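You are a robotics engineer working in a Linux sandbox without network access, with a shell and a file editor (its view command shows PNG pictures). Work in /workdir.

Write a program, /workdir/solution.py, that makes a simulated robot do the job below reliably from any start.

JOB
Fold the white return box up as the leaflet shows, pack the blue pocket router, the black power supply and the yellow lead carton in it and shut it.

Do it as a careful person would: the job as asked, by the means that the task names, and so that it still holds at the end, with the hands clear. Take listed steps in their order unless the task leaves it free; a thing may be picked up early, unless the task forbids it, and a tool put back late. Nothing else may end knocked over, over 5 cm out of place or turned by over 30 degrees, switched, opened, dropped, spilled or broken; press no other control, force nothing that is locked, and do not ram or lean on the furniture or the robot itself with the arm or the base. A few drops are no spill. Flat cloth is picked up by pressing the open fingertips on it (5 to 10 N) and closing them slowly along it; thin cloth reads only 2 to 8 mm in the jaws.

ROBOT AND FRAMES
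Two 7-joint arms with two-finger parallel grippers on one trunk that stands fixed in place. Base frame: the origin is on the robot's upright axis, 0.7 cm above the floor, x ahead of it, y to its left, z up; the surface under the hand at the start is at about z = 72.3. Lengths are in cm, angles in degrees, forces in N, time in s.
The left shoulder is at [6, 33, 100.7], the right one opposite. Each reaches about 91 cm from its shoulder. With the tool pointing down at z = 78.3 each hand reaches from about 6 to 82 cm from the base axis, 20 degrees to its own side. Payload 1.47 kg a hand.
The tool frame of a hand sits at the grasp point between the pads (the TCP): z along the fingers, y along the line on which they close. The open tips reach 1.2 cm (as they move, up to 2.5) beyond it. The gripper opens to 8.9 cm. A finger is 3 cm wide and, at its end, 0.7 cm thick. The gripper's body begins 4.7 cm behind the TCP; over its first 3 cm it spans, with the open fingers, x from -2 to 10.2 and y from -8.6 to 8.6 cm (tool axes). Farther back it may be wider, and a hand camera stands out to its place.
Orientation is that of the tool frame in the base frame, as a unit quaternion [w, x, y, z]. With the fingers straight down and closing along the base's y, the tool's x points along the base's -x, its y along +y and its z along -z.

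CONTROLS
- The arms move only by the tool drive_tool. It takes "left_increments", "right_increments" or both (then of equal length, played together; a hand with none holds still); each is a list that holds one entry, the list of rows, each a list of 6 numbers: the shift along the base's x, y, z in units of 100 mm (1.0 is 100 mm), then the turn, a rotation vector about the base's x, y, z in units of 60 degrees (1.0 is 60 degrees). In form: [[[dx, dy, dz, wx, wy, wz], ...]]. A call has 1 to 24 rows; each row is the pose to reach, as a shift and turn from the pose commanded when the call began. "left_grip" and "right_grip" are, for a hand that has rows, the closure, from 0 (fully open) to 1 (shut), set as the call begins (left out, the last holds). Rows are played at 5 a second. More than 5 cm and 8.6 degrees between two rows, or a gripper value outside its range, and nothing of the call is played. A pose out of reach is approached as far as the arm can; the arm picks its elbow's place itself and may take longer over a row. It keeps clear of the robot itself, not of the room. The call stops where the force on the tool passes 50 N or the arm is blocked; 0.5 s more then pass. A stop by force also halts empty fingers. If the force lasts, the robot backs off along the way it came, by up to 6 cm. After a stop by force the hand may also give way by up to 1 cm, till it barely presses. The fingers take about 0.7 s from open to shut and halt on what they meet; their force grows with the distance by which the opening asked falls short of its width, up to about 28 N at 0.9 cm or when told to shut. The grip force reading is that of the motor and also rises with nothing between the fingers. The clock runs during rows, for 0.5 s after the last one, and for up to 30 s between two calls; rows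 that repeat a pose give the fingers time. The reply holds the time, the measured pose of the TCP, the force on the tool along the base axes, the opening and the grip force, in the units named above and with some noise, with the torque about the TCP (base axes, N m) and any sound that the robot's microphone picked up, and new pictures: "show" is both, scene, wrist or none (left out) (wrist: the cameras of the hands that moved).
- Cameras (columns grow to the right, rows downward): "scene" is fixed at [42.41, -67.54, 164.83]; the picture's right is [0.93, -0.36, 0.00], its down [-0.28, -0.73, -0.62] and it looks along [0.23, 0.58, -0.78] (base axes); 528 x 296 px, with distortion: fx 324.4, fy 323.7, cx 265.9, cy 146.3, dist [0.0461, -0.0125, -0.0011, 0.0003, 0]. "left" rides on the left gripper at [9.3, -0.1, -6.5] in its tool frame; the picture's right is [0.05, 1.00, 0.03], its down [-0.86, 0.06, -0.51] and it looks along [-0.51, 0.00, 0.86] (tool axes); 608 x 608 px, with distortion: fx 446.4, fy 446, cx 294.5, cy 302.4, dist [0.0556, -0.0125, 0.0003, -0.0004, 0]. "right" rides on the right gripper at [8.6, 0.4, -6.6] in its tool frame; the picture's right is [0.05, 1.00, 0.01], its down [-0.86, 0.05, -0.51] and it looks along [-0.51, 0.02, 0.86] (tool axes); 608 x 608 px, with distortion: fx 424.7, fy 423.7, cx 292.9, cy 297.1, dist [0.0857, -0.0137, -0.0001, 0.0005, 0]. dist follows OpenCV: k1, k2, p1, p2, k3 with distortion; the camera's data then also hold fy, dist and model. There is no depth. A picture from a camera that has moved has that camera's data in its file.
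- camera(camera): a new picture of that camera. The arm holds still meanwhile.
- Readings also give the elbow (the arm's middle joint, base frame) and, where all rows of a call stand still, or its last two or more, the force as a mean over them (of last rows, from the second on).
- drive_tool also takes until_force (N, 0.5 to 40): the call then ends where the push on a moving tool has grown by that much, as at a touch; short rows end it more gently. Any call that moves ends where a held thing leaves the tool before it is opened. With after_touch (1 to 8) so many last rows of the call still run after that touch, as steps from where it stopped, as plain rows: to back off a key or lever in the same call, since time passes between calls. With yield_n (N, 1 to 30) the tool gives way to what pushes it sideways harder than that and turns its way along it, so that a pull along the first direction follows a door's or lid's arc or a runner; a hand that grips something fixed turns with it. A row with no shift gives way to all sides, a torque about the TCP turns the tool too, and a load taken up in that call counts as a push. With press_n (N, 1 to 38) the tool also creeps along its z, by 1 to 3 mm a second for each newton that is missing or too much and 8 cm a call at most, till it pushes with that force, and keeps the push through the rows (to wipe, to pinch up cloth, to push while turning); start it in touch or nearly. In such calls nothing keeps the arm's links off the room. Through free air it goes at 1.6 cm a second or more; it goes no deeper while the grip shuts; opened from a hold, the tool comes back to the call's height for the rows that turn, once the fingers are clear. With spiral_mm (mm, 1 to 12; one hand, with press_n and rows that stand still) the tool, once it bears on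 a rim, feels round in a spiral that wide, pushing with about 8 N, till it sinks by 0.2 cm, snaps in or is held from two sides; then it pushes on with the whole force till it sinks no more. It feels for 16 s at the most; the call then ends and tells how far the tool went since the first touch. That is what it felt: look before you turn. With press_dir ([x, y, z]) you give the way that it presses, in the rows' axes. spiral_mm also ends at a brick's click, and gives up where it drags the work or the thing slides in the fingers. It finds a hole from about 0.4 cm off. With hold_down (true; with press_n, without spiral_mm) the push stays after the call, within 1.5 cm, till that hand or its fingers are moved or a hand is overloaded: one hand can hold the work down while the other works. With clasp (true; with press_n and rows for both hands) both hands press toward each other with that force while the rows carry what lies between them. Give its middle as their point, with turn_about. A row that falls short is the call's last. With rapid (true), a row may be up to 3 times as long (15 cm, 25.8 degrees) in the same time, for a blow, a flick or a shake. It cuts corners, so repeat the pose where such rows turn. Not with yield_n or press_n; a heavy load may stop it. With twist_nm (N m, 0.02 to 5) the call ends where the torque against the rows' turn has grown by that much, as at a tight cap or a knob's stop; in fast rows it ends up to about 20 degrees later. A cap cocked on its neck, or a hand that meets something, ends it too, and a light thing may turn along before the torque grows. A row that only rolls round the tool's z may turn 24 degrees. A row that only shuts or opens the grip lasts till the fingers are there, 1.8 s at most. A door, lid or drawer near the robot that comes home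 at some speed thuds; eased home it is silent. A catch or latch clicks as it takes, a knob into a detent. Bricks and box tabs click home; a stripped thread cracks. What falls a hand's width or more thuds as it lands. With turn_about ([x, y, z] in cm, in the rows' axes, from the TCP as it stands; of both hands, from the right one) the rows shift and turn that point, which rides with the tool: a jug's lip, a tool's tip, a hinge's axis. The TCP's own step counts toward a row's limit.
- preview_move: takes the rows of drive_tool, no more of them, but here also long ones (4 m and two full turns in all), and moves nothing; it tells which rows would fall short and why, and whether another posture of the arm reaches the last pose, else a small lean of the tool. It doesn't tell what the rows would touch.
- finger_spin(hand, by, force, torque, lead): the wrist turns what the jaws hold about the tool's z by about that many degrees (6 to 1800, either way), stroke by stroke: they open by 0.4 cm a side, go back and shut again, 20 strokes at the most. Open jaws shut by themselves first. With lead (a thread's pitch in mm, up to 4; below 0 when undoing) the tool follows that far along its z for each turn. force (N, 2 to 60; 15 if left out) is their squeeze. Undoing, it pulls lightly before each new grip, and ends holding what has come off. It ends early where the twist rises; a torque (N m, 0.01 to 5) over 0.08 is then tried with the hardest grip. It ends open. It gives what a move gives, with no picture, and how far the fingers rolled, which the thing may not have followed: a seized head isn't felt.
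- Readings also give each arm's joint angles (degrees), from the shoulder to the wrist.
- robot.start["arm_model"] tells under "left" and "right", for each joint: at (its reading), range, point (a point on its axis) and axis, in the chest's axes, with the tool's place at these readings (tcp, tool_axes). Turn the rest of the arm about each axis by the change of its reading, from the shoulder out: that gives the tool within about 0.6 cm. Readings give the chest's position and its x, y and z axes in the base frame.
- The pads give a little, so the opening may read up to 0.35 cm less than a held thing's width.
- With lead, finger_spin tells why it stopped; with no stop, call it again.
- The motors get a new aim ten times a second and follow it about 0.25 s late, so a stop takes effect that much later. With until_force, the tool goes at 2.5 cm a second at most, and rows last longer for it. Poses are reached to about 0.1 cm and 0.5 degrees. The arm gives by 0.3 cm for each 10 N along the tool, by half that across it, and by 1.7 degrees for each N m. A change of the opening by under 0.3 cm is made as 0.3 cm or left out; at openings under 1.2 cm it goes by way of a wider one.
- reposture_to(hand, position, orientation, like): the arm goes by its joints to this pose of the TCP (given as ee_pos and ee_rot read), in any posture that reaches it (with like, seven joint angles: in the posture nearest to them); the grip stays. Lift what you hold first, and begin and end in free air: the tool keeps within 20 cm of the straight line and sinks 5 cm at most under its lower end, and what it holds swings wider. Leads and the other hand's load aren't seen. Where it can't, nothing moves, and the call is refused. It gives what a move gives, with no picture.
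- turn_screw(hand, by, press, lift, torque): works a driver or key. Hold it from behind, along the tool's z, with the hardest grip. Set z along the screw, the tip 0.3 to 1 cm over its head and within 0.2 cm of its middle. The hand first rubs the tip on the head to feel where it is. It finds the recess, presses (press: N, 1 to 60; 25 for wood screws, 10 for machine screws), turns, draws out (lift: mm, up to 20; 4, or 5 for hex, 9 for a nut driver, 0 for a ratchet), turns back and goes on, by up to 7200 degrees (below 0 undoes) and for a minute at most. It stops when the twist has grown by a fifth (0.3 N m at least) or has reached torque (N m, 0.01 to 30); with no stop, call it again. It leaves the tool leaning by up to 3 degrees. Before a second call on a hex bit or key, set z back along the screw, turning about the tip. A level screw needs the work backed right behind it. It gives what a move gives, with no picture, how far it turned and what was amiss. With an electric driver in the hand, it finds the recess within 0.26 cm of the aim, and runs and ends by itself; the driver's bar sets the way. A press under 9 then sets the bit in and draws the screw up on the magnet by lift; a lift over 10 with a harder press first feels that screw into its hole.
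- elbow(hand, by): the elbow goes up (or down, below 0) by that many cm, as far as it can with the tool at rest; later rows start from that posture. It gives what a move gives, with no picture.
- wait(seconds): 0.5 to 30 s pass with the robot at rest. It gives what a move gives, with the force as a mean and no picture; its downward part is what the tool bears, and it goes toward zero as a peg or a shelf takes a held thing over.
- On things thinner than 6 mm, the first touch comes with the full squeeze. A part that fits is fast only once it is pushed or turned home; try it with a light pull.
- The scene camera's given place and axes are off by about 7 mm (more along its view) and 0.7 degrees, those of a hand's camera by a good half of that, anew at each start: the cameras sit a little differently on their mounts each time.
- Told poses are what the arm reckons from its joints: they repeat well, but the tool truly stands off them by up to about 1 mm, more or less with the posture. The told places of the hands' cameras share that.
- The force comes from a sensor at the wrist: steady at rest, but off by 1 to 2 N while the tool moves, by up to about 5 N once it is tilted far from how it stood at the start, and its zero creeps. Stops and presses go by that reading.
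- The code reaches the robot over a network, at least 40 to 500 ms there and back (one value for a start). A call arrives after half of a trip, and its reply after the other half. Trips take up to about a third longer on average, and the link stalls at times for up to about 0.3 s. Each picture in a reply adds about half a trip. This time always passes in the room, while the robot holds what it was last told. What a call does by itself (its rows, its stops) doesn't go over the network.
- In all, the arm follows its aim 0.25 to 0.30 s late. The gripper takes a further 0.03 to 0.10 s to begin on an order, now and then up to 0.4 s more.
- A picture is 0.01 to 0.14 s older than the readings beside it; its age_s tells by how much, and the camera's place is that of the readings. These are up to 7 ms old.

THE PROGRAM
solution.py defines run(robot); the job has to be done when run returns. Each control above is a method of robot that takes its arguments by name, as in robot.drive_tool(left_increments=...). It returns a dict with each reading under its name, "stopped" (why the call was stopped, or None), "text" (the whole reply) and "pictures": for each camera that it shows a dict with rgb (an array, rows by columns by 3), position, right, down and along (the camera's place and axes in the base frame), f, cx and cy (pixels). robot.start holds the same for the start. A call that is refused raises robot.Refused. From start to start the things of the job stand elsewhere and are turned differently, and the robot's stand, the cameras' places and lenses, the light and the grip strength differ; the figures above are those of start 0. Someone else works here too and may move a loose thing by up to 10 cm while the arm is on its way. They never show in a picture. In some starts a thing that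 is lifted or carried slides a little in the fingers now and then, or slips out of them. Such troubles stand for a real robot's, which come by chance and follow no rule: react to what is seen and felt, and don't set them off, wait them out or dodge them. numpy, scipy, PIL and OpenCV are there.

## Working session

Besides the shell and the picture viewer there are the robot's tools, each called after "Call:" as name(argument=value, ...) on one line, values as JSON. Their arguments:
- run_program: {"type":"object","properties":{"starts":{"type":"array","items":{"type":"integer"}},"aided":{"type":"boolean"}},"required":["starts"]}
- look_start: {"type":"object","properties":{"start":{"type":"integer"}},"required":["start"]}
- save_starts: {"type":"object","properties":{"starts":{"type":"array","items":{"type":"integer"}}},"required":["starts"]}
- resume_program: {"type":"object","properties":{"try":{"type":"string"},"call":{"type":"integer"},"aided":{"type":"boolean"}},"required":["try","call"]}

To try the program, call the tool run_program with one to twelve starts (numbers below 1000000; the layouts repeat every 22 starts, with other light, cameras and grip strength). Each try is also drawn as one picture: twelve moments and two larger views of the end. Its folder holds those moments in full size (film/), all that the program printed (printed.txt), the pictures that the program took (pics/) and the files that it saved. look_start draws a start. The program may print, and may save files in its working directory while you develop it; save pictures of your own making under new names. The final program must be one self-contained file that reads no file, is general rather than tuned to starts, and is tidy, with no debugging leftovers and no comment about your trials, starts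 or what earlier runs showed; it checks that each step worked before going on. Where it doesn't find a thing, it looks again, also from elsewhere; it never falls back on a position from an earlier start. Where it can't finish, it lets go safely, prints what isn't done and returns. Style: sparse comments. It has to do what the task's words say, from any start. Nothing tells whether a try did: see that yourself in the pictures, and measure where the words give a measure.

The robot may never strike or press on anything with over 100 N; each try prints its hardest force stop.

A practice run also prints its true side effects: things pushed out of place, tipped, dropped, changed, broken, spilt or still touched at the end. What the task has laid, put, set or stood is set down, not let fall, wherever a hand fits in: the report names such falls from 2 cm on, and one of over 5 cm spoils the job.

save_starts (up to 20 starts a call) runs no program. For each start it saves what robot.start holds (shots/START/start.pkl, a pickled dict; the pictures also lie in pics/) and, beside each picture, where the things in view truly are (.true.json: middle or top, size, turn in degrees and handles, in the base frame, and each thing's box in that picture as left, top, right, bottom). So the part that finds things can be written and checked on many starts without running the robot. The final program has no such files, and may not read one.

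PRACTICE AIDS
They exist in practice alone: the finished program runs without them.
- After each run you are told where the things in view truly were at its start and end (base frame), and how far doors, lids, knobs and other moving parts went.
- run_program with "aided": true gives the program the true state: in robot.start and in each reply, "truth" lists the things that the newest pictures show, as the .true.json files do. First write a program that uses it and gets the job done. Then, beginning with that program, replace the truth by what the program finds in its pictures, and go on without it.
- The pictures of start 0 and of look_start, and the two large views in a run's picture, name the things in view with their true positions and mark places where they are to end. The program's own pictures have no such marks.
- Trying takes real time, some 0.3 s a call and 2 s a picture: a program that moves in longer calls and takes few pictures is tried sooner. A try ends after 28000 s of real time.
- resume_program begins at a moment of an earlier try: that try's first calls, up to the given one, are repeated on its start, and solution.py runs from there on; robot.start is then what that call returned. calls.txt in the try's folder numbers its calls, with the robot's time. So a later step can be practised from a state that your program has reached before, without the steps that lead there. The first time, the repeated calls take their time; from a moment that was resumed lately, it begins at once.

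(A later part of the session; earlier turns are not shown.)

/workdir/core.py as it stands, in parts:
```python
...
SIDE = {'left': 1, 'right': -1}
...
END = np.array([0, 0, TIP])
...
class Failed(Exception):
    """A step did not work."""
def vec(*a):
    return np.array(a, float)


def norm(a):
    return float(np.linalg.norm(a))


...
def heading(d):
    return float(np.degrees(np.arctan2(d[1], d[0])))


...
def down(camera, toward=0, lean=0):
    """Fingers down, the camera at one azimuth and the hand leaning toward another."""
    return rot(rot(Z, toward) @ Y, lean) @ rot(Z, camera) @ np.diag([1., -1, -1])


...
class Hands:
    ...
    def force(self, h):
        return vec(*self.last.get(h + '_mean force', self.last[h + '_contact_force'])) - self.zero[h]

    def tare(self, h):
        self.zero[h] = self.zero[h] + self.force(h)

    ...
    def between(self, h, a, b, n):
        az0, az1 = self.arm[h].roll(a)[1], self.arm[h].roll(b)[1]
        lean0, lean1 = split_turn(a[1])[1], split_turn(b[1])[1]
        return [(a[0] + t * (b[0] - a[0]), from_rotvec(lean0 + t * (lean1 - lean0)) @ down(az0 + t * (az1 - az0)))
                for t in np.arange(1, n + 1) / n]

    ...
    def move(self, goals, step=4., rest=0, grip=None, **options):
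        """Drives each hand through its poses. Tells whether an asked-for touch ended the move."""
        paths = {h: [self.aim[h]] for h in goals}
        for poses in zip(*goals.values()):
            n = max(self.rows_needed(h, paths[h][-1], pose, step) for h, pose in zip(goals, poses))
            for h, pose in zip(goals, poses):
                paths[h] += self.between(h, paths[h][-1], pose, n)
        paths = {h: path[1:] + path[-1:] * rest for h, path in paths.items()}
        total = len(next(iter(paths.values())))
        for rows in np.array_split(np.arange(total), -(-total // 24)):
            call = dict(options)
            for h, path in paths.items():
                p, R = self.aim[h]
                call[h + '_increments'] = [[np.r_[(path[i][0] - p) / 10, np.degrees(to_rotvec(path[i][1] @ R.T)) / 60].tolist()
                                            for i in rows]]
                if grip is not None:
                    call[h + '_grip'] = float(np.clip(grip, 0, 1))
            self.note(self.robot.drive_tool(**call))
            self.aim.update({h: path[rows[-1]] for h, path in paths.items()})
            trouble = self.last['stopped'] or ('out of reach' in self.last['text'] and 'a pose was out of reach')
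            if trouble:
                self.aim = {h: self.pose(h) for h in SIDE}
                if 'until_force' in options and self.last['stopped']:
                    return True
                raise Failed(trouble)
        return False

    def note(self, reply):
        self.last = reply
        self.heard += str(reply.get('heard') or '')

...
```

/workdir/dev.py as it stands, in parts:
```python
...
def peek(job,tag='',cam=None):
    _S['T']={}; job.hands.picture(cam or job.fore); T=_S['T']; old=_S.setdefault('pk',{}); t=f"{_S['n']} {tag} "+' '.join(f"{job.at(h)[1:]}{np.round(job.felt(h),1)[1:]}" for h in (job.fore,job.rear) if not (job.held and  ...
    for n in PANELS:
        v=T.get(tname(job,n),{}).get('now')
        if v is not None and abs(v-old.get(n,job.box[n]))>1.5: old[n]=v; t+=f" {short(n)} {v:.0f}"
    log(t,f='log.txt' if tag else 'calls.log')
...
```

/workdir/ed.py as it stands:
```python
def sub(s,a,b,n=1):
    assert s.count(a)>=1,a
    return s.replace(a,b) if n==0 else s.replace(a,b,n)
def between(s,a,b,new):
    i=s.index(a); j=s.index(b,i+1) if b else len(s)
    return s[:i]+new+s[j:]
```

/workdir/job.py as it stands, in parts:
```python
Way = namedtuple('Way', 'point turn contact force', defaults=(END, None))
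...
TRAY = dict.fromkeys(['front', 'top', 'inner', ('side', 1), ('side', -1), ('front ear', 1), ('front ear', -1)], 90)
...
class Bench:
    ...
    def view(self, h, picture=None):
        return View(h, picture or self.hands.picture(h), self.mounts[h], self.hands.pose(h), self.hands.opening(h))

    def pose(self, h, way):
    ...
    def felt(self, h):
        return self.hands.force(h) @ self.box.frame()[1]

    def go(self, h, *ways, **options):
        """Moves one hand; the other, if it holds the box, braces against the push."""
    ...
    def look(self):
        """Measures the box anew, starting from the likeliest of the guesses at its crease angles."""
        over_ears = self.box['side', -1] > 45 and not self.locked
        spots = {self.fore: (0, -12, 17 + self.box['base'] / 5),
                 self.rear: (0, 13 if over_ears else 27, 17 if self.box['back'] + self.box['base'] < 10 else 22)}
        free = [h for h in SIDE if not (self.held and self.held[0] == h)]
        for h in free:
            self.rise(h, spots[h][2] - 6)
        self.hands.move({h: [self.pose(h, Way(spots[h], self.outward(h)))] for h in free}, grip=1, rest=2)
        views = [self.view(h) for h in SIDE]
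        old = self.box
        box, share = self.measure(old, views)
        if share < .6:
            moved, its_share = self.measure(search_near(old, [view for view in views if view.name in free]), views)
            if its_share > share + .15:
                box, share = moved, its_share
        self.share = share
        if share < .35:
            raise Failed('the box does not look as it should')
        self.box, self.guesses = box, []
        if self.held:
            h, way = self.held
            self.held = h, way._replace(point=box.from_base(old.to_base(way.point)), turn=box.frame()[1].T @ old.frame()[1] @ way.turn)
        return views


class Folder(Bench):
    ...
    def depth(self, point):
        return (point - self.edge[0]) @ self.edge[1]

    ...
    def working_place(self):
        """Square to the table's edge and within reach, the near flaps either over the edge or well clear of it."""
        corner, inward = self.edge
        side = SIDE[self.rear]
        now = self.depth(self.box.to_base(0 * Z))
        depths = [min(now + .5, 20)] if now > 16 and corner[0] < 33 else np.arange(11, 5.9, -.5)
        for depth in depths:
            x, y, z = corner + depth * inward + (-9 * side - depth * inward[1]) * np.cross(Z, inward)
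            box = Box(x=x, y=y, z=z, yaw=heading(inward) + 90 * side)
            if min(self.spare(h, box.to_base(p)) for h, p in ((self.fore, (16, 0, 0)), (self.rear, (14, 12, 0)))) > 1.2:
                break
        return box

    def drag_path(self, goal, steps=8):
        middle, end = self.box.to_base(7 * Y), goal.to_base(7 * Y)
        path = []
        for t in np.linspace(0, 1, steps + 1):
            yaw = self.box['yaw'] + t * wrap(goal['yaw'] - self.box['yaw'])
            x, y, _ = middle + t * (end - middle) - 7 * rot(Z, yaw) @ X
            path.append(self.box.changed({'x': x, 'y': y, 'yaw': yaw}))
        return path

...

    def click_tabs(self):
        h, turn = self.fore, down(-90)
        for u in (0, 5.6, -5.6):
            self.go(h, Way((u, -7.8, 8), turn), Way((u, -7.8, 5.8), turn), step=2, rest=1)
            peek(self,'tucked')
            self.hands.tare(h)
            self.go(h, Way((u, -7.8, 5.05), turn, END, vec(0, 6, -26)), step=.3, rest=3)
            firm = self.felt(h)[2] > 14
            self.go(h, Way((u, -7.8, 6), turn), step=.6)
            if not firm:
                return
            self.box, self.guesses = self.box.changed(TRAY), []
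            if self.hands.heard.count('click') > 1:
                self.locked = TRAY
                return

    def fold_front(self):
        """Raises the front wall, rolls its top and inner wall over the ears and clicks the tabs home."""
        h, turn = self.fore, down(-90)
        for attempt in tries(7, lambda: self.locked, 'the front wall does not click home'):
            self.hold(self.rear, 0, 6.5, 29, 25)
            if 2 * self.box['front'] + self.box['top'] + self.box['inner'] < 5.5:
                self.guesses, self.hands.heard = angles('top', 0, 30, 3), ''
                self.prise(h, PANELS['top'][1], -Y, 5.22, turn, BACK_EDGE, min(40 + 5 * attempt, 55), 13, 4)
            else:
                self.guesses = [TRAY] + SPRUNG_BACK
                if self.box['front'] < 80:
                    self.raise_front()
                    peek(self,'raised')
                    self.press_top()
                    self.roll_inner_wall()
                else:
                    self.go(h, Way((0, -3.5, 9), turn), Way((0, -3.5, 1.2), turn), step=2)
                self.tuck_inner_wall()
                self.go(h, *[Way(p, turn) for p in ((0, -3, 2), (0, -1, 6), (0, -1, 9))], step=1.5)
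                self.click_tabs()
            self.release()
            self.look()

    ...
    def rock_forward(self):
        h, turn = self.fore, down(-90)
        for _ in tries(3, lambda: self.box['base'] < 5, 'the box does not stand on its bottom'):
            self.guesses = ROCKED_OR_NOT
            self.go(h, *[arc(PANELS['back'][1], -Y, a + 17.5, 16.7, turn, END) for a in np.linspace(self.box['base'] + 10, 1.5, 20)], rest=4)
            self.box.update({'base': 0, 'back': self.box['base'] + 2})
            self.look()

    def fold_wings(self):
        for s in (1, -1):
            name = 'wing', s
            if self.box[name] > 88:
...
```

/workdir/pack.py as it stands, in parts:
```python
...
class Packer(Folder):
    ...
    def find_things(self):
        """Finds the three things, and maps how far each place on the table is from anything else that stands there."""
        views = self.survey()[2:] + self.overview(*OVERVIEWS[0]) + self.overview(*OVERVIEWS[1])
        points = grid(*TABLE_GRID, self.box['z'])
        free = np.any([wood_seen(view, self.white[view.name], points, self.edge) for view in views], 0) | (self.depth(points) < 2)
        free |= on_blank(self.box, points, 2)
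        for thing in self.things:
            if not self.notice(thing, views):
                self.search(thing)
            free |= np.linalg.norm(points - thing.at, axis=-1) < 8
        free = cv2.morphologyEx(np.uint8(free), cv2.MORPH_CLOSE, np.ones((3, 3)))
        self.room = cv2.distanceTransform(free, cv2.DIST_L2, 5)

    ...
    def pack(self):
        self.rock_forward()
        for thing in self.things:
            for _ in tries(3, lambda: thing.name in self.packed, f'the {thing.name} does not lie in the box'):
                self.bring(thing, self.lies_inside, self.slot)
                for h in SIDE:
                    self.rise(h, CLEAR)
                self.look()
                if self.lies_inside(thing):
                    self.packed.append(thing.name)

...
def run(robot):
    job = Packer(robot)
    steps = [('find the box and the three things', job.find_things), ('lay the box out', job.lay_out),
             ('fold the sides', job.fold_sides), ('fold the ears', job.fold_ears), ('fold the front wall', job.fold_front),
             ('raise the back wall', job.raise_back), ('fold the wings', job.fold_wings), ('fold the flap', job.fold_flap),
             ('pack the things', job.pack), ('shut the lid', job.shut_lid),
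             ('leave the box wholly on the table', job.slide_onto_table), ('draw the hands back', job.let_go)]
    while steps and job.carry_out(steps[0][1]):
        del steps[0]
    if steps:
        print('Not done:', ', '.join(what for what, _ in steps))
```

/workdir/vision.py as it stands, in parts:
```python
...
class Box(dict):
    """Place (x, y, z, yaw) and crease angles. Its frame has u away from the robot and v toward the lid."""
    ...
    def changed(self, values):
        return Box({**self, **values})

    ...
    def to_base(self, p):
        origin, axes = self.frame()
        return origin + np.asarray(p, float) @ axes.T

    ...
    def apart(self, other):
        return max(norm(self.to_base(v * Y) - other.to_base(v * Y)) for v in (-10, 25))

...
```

```bash
cd /workdir && python3 - <<'EOF'
exec(open('/workdir/ed.py').read())
s=open('/workdir/core.py').read()
s=between(s,"            trouble = self.last['stopped'] or","        return False\n\n    def note","""            stopped = self.last['stopped']
            halted = [h for h in SIDE if stopped or f'{h} hand out of reach' in self.last['text']]
            self.aim.update({h: self.pose(h) for h in halted})
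            if stopped and 'until_force' in options:
                return True
            if halted:
                raise Failed(stopped or 'a pose was out of reach')
""")
s=sub(s,"    def note(self","""    def settle(self, h):
        \"\"\"For a hand at rest in free air: takes its measured pose as its aim if the two have drifted apart.\"\"\"
        if norm(self.pose(h)[0] - self.aim[h][0]) > .5 and norm(self.force(h)) < 4:
            self.aim[h] = self.pose(h)

    def note(self""")
open('/workdir/core.py','w').write(s)
s=open('/workdir/job.py').read()
s=sub(s,"""        views = [self.view(h) for h in SIDE]
        old = self.box
""","""        for h in free:
            self.hands.settle(h)
        views = [self.view(h) for h in SIDE]
        old = self.box
""")
open('/workdir/job.py','w').write(s)
EOF
./B dev
```

```text
(no output)
```

Call:
run_program(starts=[125,131,114], aided=true)

```text
start 125: the program ran to its end; ended at 382 s after 185 calls; force stops 0; side effects: return box is still touched; picture: runs/067_start125/film.png
truly, at the start (base frame, cm): white return box middle [63.3, -22.5, 73.5], turned -15.0 degrees; blue pocket router middle [65.3, 33.9, 74.4], turned 131.0 degrees; white return box inside top [63.3, -22.3, 73.6], turned -15.0 degrees; black power supply middle [50.6, -45.4, 74.5], turned 107.0 degrees; yellow lead carton middle [65.2, -47.7, 74.5], turned -151.0 degrees; white return box left front ear middle [48.5, -29.7, 73.5], turned to -0.0 degrees (shut 90.0, open 0.0); white return box inner wall middle [59.3, -37.8, 73.5], turned to 0.0 degrees (shut 90.0, open 0.0); white return box wall top middle [59.9, -35.2, 73.5], turned to -0.0 degrees (shut 90.0, open 0.0); white return box left lid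 wing middle [57.4, 0.6, 73.5], turned to 0.0 degrees (shut 90.0, open 0.0); white return box front wall middle [60.6, -32.6, 73.5], turned to -0.0 degrees (shut 90.0, open 0.0); white return box left back ear middle [53.8, -9.2, 73.5], turned to 0.0 degrees (shut 90.0, open 0.0); white return box left side middle [51.2, -19.3, 73.5], turned to 0.0 degrees (shut 90.0, open 0.0); white return box right front ear middle [72.7, -36.0, 73.5], turned to -0.0 degrees (shut 90.0, open 0.0); white return box lid middle [68.4, -2.6, 73.5], turned to 0.0 degrees (shut 90.0, open 0.0)
truly, at the end (base frame, cm): white return box middle [55.0, -10.0, 73.5], turned -8.0 degrees; blue pocket router middle [65.8, 37.1, 74.4], turned 131.0 degrees; white return box inside top [55.1, -9.8, 73.6], turned -8.0 degrees; white return box right back ear middle [67.3, -1.2, 75.8], turned to -12.9 degrees (shut 90.0, open 0.0); white return box front wall middle [53.6, -20.4, 73.5], turned to 0.0 degrees (shut 90.0, open 0.0); white return box right front ear middle [61.4, -19.1, 76.2], turned to 82.5 degrees (shut 90.0, open 0.0); white return box left front ear middle [46.6, -17.2, 76.0], turned to 81.5 degrees (shut 90.0, open 0.0); white return box wall top middle [53.3, -23.1, 73.5], turned to -0.0 degrees (shut 90.0, open 0.0); white return box right side middle [65.3, -11.4, 75.9], turned to 83.7 degrees (shut 90.0, open 0.0); white return box left side middle [44.8, -8.6, 75.9], turned to 86.0 degrees (shut 90.0, open 0.0); white return box inner wall middle [52.9, -25.7, 73.5], turned to 0.0 degrees (shut 90.0, open 0.0); white return box right lid wing middle [69.2, 9.1, 73.5], turned to 0.0 degrees (shut 90.0, open 0.0); white return box back wall middle [56.4, 0.4, 73.5], turned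 to 0.0 degrees (shut 90.0, open 0.0); white return box lid middle [57.8, 10.3, 73.5], turned to -0.0 degrees (shut 90.0, open 0.0); white return box left back ear middle [45.4, 1.7, 75.8], turned to -17.5 degrees (shut 90.0, open 0.0); white return box lid flap middle [59.1, 19.8, 73.5], turned to 0.0 degrees (shut 90.0, open 0.0)
truly, parts that move: white return box left front ear turns from 90 (shut) to 0 (open) degrees: -0 at the start, -35 to 156.7 on the way, 81.5 at the end; white return box inner wall turns from 90 (shut) to 0 (open) degrees: 0 at the start, 0 to 0.1 on the way, 0 at the end; white return box wall top turns from 90 (shut) to 0 (open) degrees: -0 at the start, -0.1 to -0 on the way, -0 at the end; white return box left lid wing turns from 90 (shut) to 0 (open) degrees: 0 at the start, 0 to 0 on the way, 0 at the end; white return box front wall turns from 90 (shut) to 0 (open) degrees: -0 at the start, -0 to -0 on the way, 0 at the end; white return box left back ear turns from 90 (shut) to 0 (open) degrees: 0 at the start, -35 to 0 on the way, -17.5 at the end; white return box left side turns from 90 (shut) to 0 (open) degrees: 0 at the start, 0 to 148.2 on the way, 86 at the end; white return box right front ear turns from 90 (shut) to 0 (open) degrees: -0 at the start, -27.9 to 158.6 on the way, 82.5 at the end

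start 131: the program ran to its end; ended at 938 s after 491 calls; force stops 0; side effects: none; picture: runs/067_start131/film.png
truly, at the start (base frame, cm): white return box middle [65.7, -5.4, 73.9], turned 148.0 degrees; blue pocket router middle [56.4, 20.9, 74.9], turned -37.0 degrees; white return box inside top [65.6, -5.5, 74.0], turned 148.0 degrees; black power supply middle [58.5, -46.9, 74.8], turned 116.0 degrees; yellow lead carton middle [74.2, -29.5, 74.9], turned 160.0 degrees; white return box right side middle [55.1, 1.3, 73.9], turned to 0.0 degrees (shut 90.0, open 0.0); white return box right front ear middle [60.8, 10.4, 73.9], turned to -0.0 degrees (shut 90.0, open 0.0); white return box right back ear middle [49.5, -7.6, 73.9], turned to 0.0 degrees (shut 90.0, open 0.0); white return box lid flap middle [49.7, -30.9, 73.9], turned to 0.0 degrees (shut 90.0, open 0.0); white return box right lid wing middle [44.9, -16.9, 73.9], turned to 0.0 degrees (shut 90.0, open 0.0); white return box lid middle [54.8, -22.8, 73.9], turned to 0.0 degrees (shut 90.0, open 0.0); white return box front wall middle [71.3, 3.6, 73.9], turned to -0.0 degrees (shut 90.0, open 0.0); white return box left lid wing middle [64.4, -29.1, 73.9], turned to 0.0 degrees (shut 90.0, open 0.0); white return box wall top middle [72.7, 5.8, 73.9], turned to -0.0 degrees (shut 90.0, open 0.0); white return box back wall middle [60.1, -14.3, 73.9], turned to -0.0 degrees (shut 90.0, open 0.0); white return box inner wall middle [74.1, 8.1, 73.9], turned to 0.0 degrees (shut 90.0, open 0.0)
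truly, at the end (base frame, cm): white return box middle [50.6, 9.1, 73.9], turned -179.0 degrees; white return box inside top [50.6, 8.9, 74.0], turned -179.0 degrees; white return box wall top middle [50.4, 17.0, 78.6], turned to 82.9 degrees (shut 90.0, open 0.0); white return box front wall middle [50.4, 17.3, 76.3], turned to 89.4 degrees (shut 90.0, open 0.0); white return box inner wall middle [50.4, 16.6, 76.4], turned to 96.2 degrees (shut 90.0, open 0.0); white return box lid middle [50.6, 8.6, 78.3], turned to 93.2 degrees (shut 90.0, open 0.0); white return box left lid wing middle [60.2, 9.0, 76.4], turned to 92.0 degrees (shut 90.0, open 0.0); white return box right lid wing middle [40.9, 8.6, 76.5], turned to 91.2 degrees (shut 90.0, open 0.0); white return box left side middle [60.7, 9.3, 76.3], turned to 89.5 degrees (shut 90.0, open 0.0); white return box right side middle [40.4, 8.9, 76.3], turned to 89.5 degrees (shut 90.0, open 0.0); white return box back wall middle [50.7, 0.9, 76.3], turned to 89.3 degrees (shut 90.0, open 0.0)
truly, parts that move: white return box right side turns from 90 (shut) to 0 (open) degrees: 0 at the start, 0 to 148.3 on the way, 89.5 at the end; white return box right front ear turns from 90 (shut) to 0 (open) degrees: -0 at the start, -35.7 to 160.3 on the way, 89.6 at the end; white return box right back ear turns from 90 (shut) to 0 (open) degrees: 0 at the start, -35.6 to 157.1 on the way, 89.5 at the end; white return box lid flap turns from 90 (shut) to 0 (open) degrees: 0 at the start, 0 to 120.8 on the way, 86.9 at the end; white return box right lid wing turns from 90 (shut) to 0 (open) degrees: 0 at the start, 0 to 167.1 on the way, 91.2 at the end; white return box lid turns from 90 (shut) to 0 (open) degrees: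 0 at the start, -0.8 to 93.2 on the way, 93.2 at the end; white return box front wall turns from 90 (shut) to 0 (open) degrees: -0 at the start, -0 to 90.6 on the way, 89.4 at the end; white return box left lid wing turns from 90 (shut) to 0 (open) degrees: 0 at the start, 0 to 168.6 on the way, 92 at the end

start 114: the program ran to its end; ended at 980 s after 482 calls; force stops 0; side effects: none; picture: runs/067_start114/film.png
truly, at the start (base frame, cm): white return box middle [64.5, -1.5, 74.1], turned 9.0 degrees; blue pocket router middle [62.8, 47.0, 75.1], turned 37.0 degrees; white return box inside top [64.5, -1.3, 74.3], turned 9.0 degrees; black power supply middle [61.4, -43.0, 75.2], turned 133.0 degrees; yellow lead carton middle [55.4, -27.2, 75.1], turned -90.0 degrees; white return box left front ear middle [53.8, -14.0, 74.1], turned to -0.0 degrees (shut 90.0, open 0.0); white return box left side middle [52.2, -3.4, 74.1], turned to 0.0 degrees (shut 90.0, open 0.0); white return box inner wall middle [67.0, -17.1, 74.1], turned to 0.0 degrees (shut 90.0, open 0.0); white return box wall top middle [66.6, -14.5, 74.1], turned to -0.0 degrees (shut 90.0, open 0.0); white return box front wall middle [66.1, -11.9, 74.1], turned to -0.0 degrees (shut 90.0, open 0.0); white return box left lid wing middle [49.9, 17.4, 74.1], turned to 0.0 degrees (shut 90.0, open 0.0); white return box left back ear middle [50.6, 7.0, 74.1], turned to 0.0 degrees (shut 90.0, open 0.0); white return box lid middle [61.4, 18.8, 74.1], turned to 0.0 degrees (shut 90.0, open 0.0); white return box back wall middle [62.9, 8.9, 74.1], turned to -0.0 degrees (shut 90.0, open 0.0); white return box lid flap middle [59.9, 28.3, 74.1], turned to 0.0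 degrees (shut 90.0, open 0.0); white return box right front ear middle [78.5, -10.2, 74.1], turned to -0.0 degrees (shut 90.0, open 0.0)
truly, at the end (base frame, cm): white return box wall top middle [51.4, -17.0, 78.9], turned to 82.9 degrees (shut 90.0, open 0.0); white return box front wall middle [51.3, -17.3, 76.5], turned to 89.4 degrees (shut 90.0, open 0.0); white return box inner wall middle [51.4, -16.6, 76.6], turned to 96.1 degrees (shut 90.0, open 0.0); white return box lid flap middle [51.4, -16.2, 76.3], turned to 86.0 degrees (shut 90.0, open 0.0); white return box lid middle [51.9, -8.6, 78.5], turned to 93.9 degrees (shut 90.0, open 0.0); white return box left lid wing middle [42.2, -8.2, 76.7], turned to 92.4 degrees (shut 90.0, open 0.0); white return box right lid wing middle [61.4, -9.3, 76.7], turned to 93.4 degrees (shut 90.0, open 0.0); white return box left side middle [41.7, -8.6, 76.5], turned to 89.5 degrees (shut 90.0, open 0.0); white return box right side middle [62.0, -9.8, 76.5], turned to 89.5 degrees (shut 90.0, open 0.0); white return box back wall middle [52.3, -1.0, 76.5], turned to 88.5 degrees (shut 90.0, open 0.0)
truly, parts that move: white return box left front ear turns from 90 (shut) to 0 (open) degrees: -0 at the start, -35.3 to 160.3 on the way, 89.6 at the end; white return box left side turns from 90 (shut) to 0 (open) degrees: 0 at the start, 0 to 148.2 on the way, 89.5 at the end; white return box inner wall turns from 90 (shut) to 0 (open) degrees: 0 at the start, 0 to 108.2 on the way, 96.1 at the end; white return box wall top turns from 90 (shut) to 0 (open) degrees: -0 at the start, -0.1 to 98 on the way, 82.9 at the end; white return box front wall turns from 90 (shut) to 0 (open) degrees: -0 at the start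, -0 to 90.6 on the way, 89.4 at the end; white return box left lid wing turns from 90 (shut) to 0 (open) degrees: 0 at the start, 0 to 167.5 on the way, 92.4 at the end; white return box left back ear turns from 90 (shut) to 0 (open) degrees: 0 at the start, -35.3 to 158 on the way, 89.5 at the end; white return box lid turns from 90 (shut) to 0 (open) degrees: 0 at the start, -0.7 to 93.9 on the way, 93.9 at the end
```

```bash
cd /workdir && ./M 064 | cut -c1-1100
```

```text
(no output)
```

```bash
cd /workdir && ./M 067 | cut -c1-1000 | cut -c1-900; ./C 067_start125 152 154 260
```

```text
## 067_start114 | 21 survey (64.4,-1.4,98.8) 
 edge [41. 0. 74.] -3.4
 | 60 lay_out (53.5,-8.6,88.6) ; 69 (51.8,-9.0,87.0) | 98 fold_sides side+ 87 ; 118 side- 88 | 133 fold_ear fear+ 80 ; 141 fear- 81 ; 162 bear+ 82 ; 170 bear- 85 | 196 fold_front top 9 | 203 hold err[-0.03 0.23 0.05] bear- 90/83 {207 lifted front 40 top 17 inner 8} {210 raised front 90 top 64 inner 13} {212 pressed front 88 top 89 inner 5} {234 tucked top 79 inner 100} CLICKCLICK | 243 fold_front front 90 top 90 | 250 hold q.61 bear- 89/83 {254 tipped top 82 inner 98 back 56} | 262 loosen_back q.62 top 90/82 inner 90/98 back 21 {275 upright back 90 lid 9} | 284 raise_back q.60 back 35 | 292 hold base 31 | 308 fold_wings q.59 wing+ 92 ; 333 wing- 92 | 363 fold_flap base 34 flap 74/66 | 376 rock_forward q.59 base 0 back 34 flap 68 | 400 pack q.59 ; 421 q.54 ; 443 q.57 | 480 shut_lid q.57 back 90 lid 91 flap 66/86
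## 067_start125 | 21 survey (63.2,-22.4,75.4) 
 edge [51. 0. 73.33] -6.6
 | 59 lay_out (57.3,-10.1,82.4) ; 68 (56.1,-8.9,83.3) | 97 fold_sides side+ 87 ; 117 side- 88 | 132 fold_ear fear+ 81 ; 140 fear- 80 
 ! 154 fold_ear:971 F[ 0.02 -3.75 0.9 ][ 1.1 0.6 24.3] B[13.37 11.94 6.57][-0.6 0.2 -0.8] {left hand out of reach, approached as far as the arm can: row 8 (row 8: the arm is stretched; short by 1.1 cm and 0.0 de
 PRINT 154 Trouble: a pose was out of reach
 ! 169 fold_ear:971 F[ 0. -3.72 0.92][ 0.6 1.7 25.4] B[13.51 12.08 6.28][-0.8 0.2 -0.7] {left hand out of reach, approached as far as the arm can: row 8 (row 8: the arm is stretched; short by 1.0 cm and 0.0 degr
 PRINT 169 Trouble: a pose was out of reach
 | 176 carry_out (55.1,-10.0,82.3) 
 ! 185 fold_ear:972 F[ 0.05 -3.72 0.89][ 0.2 0.6 25.9] B[13.89 11.96 5.35][-0.9 0.2 -0.5] {left hand out of reach, approached as far as the arm can: row 1 (row 1: the arm is stretched; short by 1.2 cm and 0.0 de
 PRINT 185 Trouble: a pose was out of reach
 ABORT

## 067_start131 | 21 survey (65.6,-5.4,-122.4) 
 edge [39.4 0. 73.78] 1.6
 | 59 lay_out (52.8,8.2,-92.9) ; 68 (50.6,9.0,-89.2) | 97 fold_sides side+ 89 ; 117 side- 88 | 132 fold_ear fear+ 80 ; 140 fear- 81 bear- -14 ; 161 bear+ 82 ; 172 bear- 84 | 198 fold_front top 15/7 inner 0/6 {209 lifted front 48 top 14 inner 11} {212 raised front 89 top 61 inner 16} {214 pressed front 87 top 90 inner 8} {238 tucked top 78 inner 101} CLICKCLICK ; 247 front 90 top 90 {258 tipped front 90 back 56} | 266 loosen_back top 90/79 inner 90/100 back 20 {279 upright inner 100 back 90 lid 9} | 288 raise_back back 33 | 296 hold q.63 base 32 | 312 fold_wings q.58 wing+ 90 ; 337 q.61 wing- 90 | 368 fold_flap flap 65 bear- 88/83 | 381 rock_forward q.62 base 0 back 34 | 403 pack q.61 ; 426 q.59 ; 452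 q.59 | 489 shut_lid q.54 top 90/83 inner 90/96 back 88 lid 94 flap 66/87
153 hold t325 q0.93 (56.2,-8.8,83.0) err[.07 .07 -.02]0.09
154 fold_ear:971 F[.02 -3.75 .9][1.1 .6 24.3] B[13.37 11.94 6.57][-.6 .2 -.8] {left hand out of reach, approached as far as the arm can: row 8 (row 8: the arm is stretched; short by 1.1 cm and .0 degrees)}
```

View /workdir/runs/067_start114/film.png

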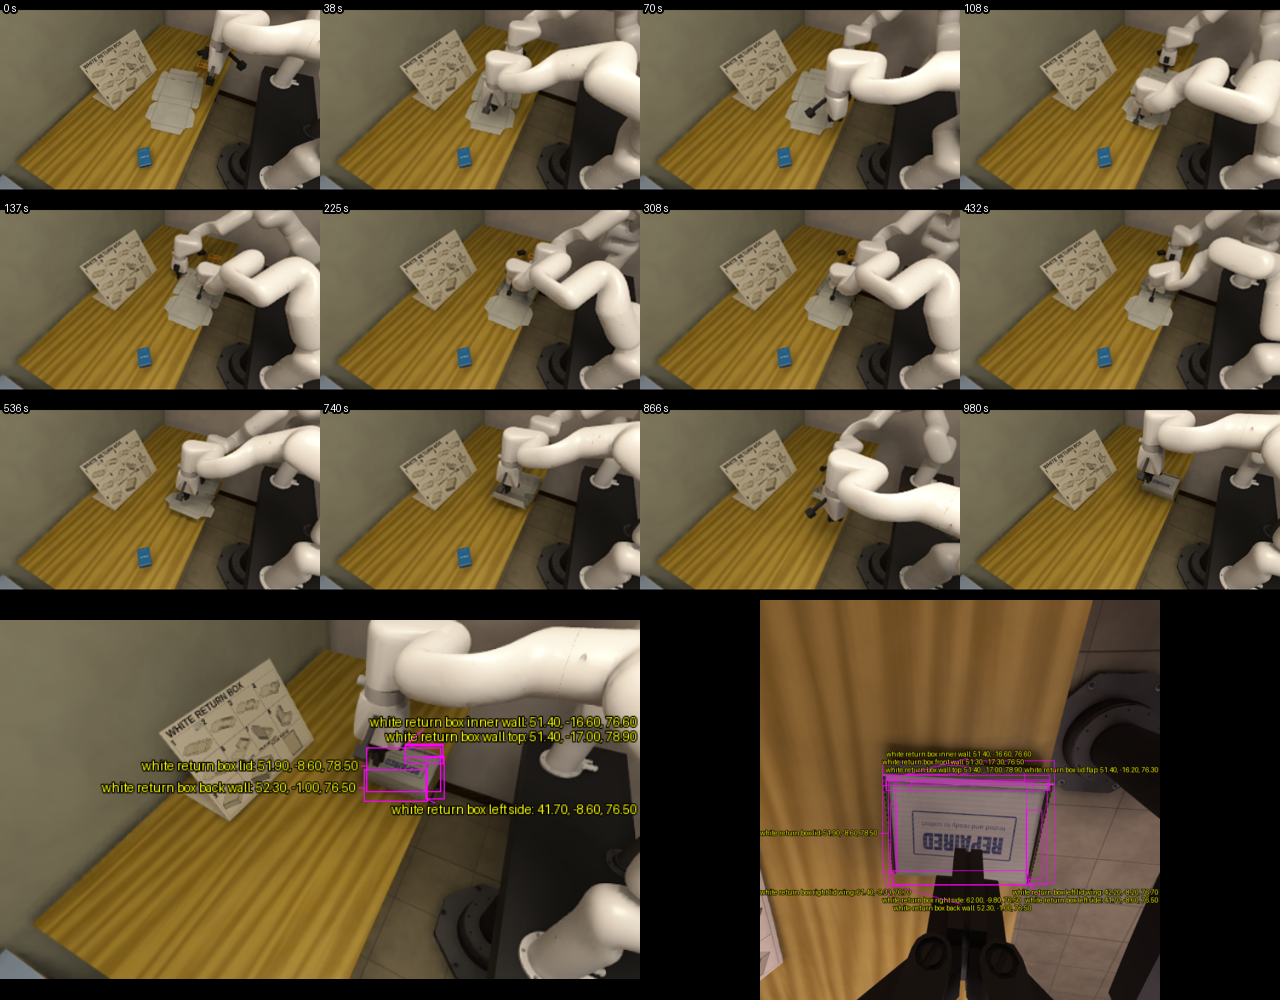

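```bash
cd /workdir && ./B 067_start131:266,067_start114:480 'job.hands.heard="click click"
job.click_tabs()
job.look()
job.hands.wait(20)
peek(job,"later")'; ./C 067_start131 250 262 150
```

```text
250 hold:745 B[. 9.47 1.89][-.1 -.2 -.3] 
251 hold:748 B[-.05 9.5 .78][1.5 -.8 26.9] 
252 look:774 F[-.07 -12.02 17.02][-.1 .1 -.2] g1.00 w0.0 20.5 
254 hold t499 q0.71 (50.5,9.0,-89.0) err[-.09 .01 .03]-.08
255 loosen_back:1092 F[-.02 -10.69 1.86][.3 -.4 -.1] B[-.07 9.58 .79][1.3 -.7 27.5] 
256 loosen_back:1093 F[-.09 -9.73 1.84][-2.5 -10.2 2.9] B[-.06 9.57 .78][-. 4.4 28.8] 
257 loosen_back:1094 F[-.03 -.59 14.44][1.3 -4.7 6.2] B[-.06 9.59 .78][1.6 1.3 27.6] 
259 loosen_back:1096 F[-.01 -10.58 8.7][.1 -.2 -.2] B[-.07 9.58 .78][1.4 -.8 27.1] 
260 release:756 B[-.08 9.55 1.03][-.3 .1 .2] 
261 rise:733 B[-.02 9.52 9.08][.1 .1 .4] 
262 rise:733 F[-. -10.67 10.96][.3 -.3 -.4] 
```

Call:
resume_program(try="067_start131", call=266, aided=true)

```text
start 131: the program ran to its end; ended at 550 s after 11 calls; force stops 0; side effects: none; picture: runs/068_start131/film.png
truly, at the start (base frame, cm): white return box middle [65.7, -5.4, 73.9], turned 148.0 degrees; blue pocket router middle [56.4, 20.9, 74.9], turned -37.0 degrees; white return box inside top [65.6, -5.5, 74.0], turned 148.0 degrees; black power supply middle [58.5, -46.9, 74.8], turned 116.0 degrees; yellow lead carton middle [74.2, -29.5, 74.9], turned 160.0 degrees; white return box right side middle [55.1, 1.3, 73.9], turned to 0.0 degrees (shut 90.0, open 0.0); white return box right front ear middle [60.8, 10.4, 73.9], turned to -0.0 degrees (shut 90.0, open 0.0); white return box right back ear middle [49.5, -7.6, 73.9], turned to 0.0 degrees (shut 90.0, open 0.0); white return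 box lid flap middle [49.7, -30.9, 73.9], turned to 0.0 degrees (shut 90.0, open 0.0); white return box right lid wing middle [44.9, -16.9, 73.9], turned to 0.0 degrees (shut 90.0, open 0.0); white return box lid middle [54.8, -22.8, 73.9], turned to 0.0 degrees (shut 90.0, open 0.0); white return box front wall middle [71.3, 3.6, 73.9], turned to -0.0 degrees (shut 90.0, open 0.0); white return box left lid wing middle [64.4, -29.1, 73.9], turned to 0.0 degrees (shut 90.0, open 0.0); white return box wall top middle [72.7, 5.8, 73.9], turned to -0.0 degrees (shut 90.0, open 0.0); white return box back wall middle [60.1, -14.3, 73.9], turned to -0.0 degrees (shut 90.0, open 0.0); white return box inner wall middle [74.1, 8.1, 73.9], turned to 0.0 degrees (shut 90.0, open 0.0)
truly, at the end (base frame, cm): white return box middle [50.5, 9.1, 73.9], turned -179.0 degrees; blue pocket router middle [61.2, 38.7, 74.9], turned -37.0 degrees; white return box inside top [50.5, 8.9, 74.0], turned -179.0 degrees; black power supply middle [58.5, -46.9, 74.8], turned 116.0 degrees; yellow lead carton middle [74.2, -29.5, 74.9], turned 160.0 degrees; white return box wall top middle [50.3, 17.0, 78.6], turned to 89.1 degrees (shut 90.0, open 0.0); white return box lid flap middle [51.1, -19.7, 81.2], turned to 0.0 degrees (shut 90.0, open 0.0); white return box front wall middle [50.3, 17.3, 76.3], turned to 89.4 degrees (shut 90.0, open 0.0); white return box inner wall middle [50.3, 16.6, 76.3], turned to 90.0 degrees (shut 90.0, open 0.0); white return box left front ear middle [57.6, 17.1, 76.3], turned to 89.6 degrees (shut 90.0, open 0.0); white return box right front ear middle [43.1, 16.8, 76.3], turned to 89.6 degrees (shut 90.0, open 0.0); white return box lid middle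 [50.9, -10.7, 78.0], turned to -0.3 degrees (shut 90.0, open 0.0); white return box left side middle [60.7, 9.3, 76.3], turned to 89.2 degrees (shut 90.0, open 0.0); white return box right side middle [40.3, 8.9, 76.3], turned to 89.2 degrees (shut 90.0, open 0.0); white return box right lid wing middle [39.5, -11.2, 78.1], turned to 0.0 degrees (shut 90.0, open 0.0); white return box left lid wing middle [62.5, -10.7, 78.1], turned to 0.0 degrees (shut 90.0, open 0.0)
truly, parts that move: white return box right side turns from 90 (shut) to 0 (open) degrees: 0 at the start, 0 to 148.3 on the way, 89.2 at the end; white return box right front ear turns from 90 (shut) to 0 (open) degrees: -0 at the start, -35.7 to 160.3 on the way, 89.6 at the end; white return box right back ear turns from 90 (shut) to 0 (open) degrees: 0 at the start, -35.6 to 157.1 on the way, 81.4 at the end; white return box lid flap turns from 90 (shut) to 0 (open) degrees: 0 at the start, 0 to 0 on the way, 0 at the end; white return box right lid wing turns from 90 (shut) to 0 (open) degrees: 0 at the start, 0 to 0.1 on the way, 0 at the end; white return box lid turns from 90 (shut) to 0 (open) degrees: 0 at the start, -0.3 to 0.3 on the way, -0.3 at the end; white return box front wall turns from 90 (shut) to 0 (open) degrees: -0 at the start, -0 to 90.6 on the way, 89.4 at the end; white return box left lid wing turns from 90 (shut) to 0 (open) degrees: 0 at the start, 0 to 0 on the way, 0 at the end
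```

```bash
cd /workdir && ./L | cut -c1-200
```

```text
## runs/068_start131 277 549.9 s camera
269 tucked [-7.78 5.72][. .] [26.98 17.03][.3 -.2] top 79 inner 100 bear+ 80 bear- 81
275 resumed t529 q0.75 (50.5,9.1,-89.2) front 90/89 top 90/89 inner 90/90 back 19 side+ 90/89 fear+ 90/90 bear+ 85 side- 90/89 fear- 90/90 bear- 84
277 later [-11.97 16.94][-. .2] [27.05 22.02][.4 -.4] top 89 inner 90
```

```bash
cd /workdir && python3 - <<'EOF'
exec(open('/workdir/ed.py').read())
s=open('/workdir/job.py').read()
s=between(s,"        corner, inward = self.edge\n        side = SIDE","    def drag_path",'''        def placed(depth, aside):
            x, y, z = corner + depth * inward + (-aside * side - depth * inward[1]) * np.cross(Z, inward)
            return Box(x=x, y=y, z=z, yaw=heading(inward) + 90 * side)

        def spare(box):
            return min(1.2, self.spare(self.fore, box.to_base((16, 0, 0))), self.spare(self.rear, box.to_base((14.5, 12, 0))))

        (corner, inward), side = self.edge, SIDE[self.rear]
        now = self.depth(self.box.to_base(0 * Z))
        depths = [min(now + .5, 20)] if now > 16 and corner[0] < 33 else np.arange(11, 4.9, -.5)
        return max((placed(depth, aside) for depth in depths for aside in range(9, 3, -1)), key=spare)

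''')
s=between(s,"    def click_tabs","    def fold_front",'''    def press_wall(self, u=0):
        """Presses the front wall's tabs down. Tells whether the wall stood firm."""
        h, turn = self.fore, down(-90)
        self.go(h, Way((u, -7.8, 8), turn), Way((u, -7.8, 5.8), turn), step=2, rest=1)
        peek(self,'tucked')
        self.hands.tare(h)
        self.go(h, Way((u, -7.8, 5.05), turn, END, vec(0, 6 * bool(self.held), -26)), step=.3, rest=3)
        firm = self.felt(h)[2] > 14
        self.go(h, Way((u, -7.8, 6), turn), step=.6)
        return firm

    def click_tabs(self):
        for u in (0, 5.6, -5.6):
            if self.locked or not self.press_wall(u):
                return
            self.box, self.guesses = self.box.changed(TRAY), []
            if self.hands.heard.count('click') > 1:
                self.locked = TRAY

''')
open('/workdir/job.py','w').write(s)
s=open('/workdir/pack.py').read()
s=sub(s,"""        self.rock_forward()
        for thing""","""        for thing""")
s=sub(s,"""             ('pack the things'""","""             ('stand the box on its bottom', job.rock_forward), ('pack the things'""")
open('/workdir/pack.py','w').write(s)
s=open('/workdir/job.py').read()
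s=sub(s,"""            self.box.update({'base': 0, 'back': self.box['base'] + 2})
            self.look()
""","""            self.box.update({'base': 0, 'back': self.box['base'] + 2})
            self.look()
        if not self.press_wall():
            raise Failed('the front wall is not firm')
        self.look()
""")
open('/workdir/job.py','w').write(s)
EOF
./B dev
```

```text
(no output)
```

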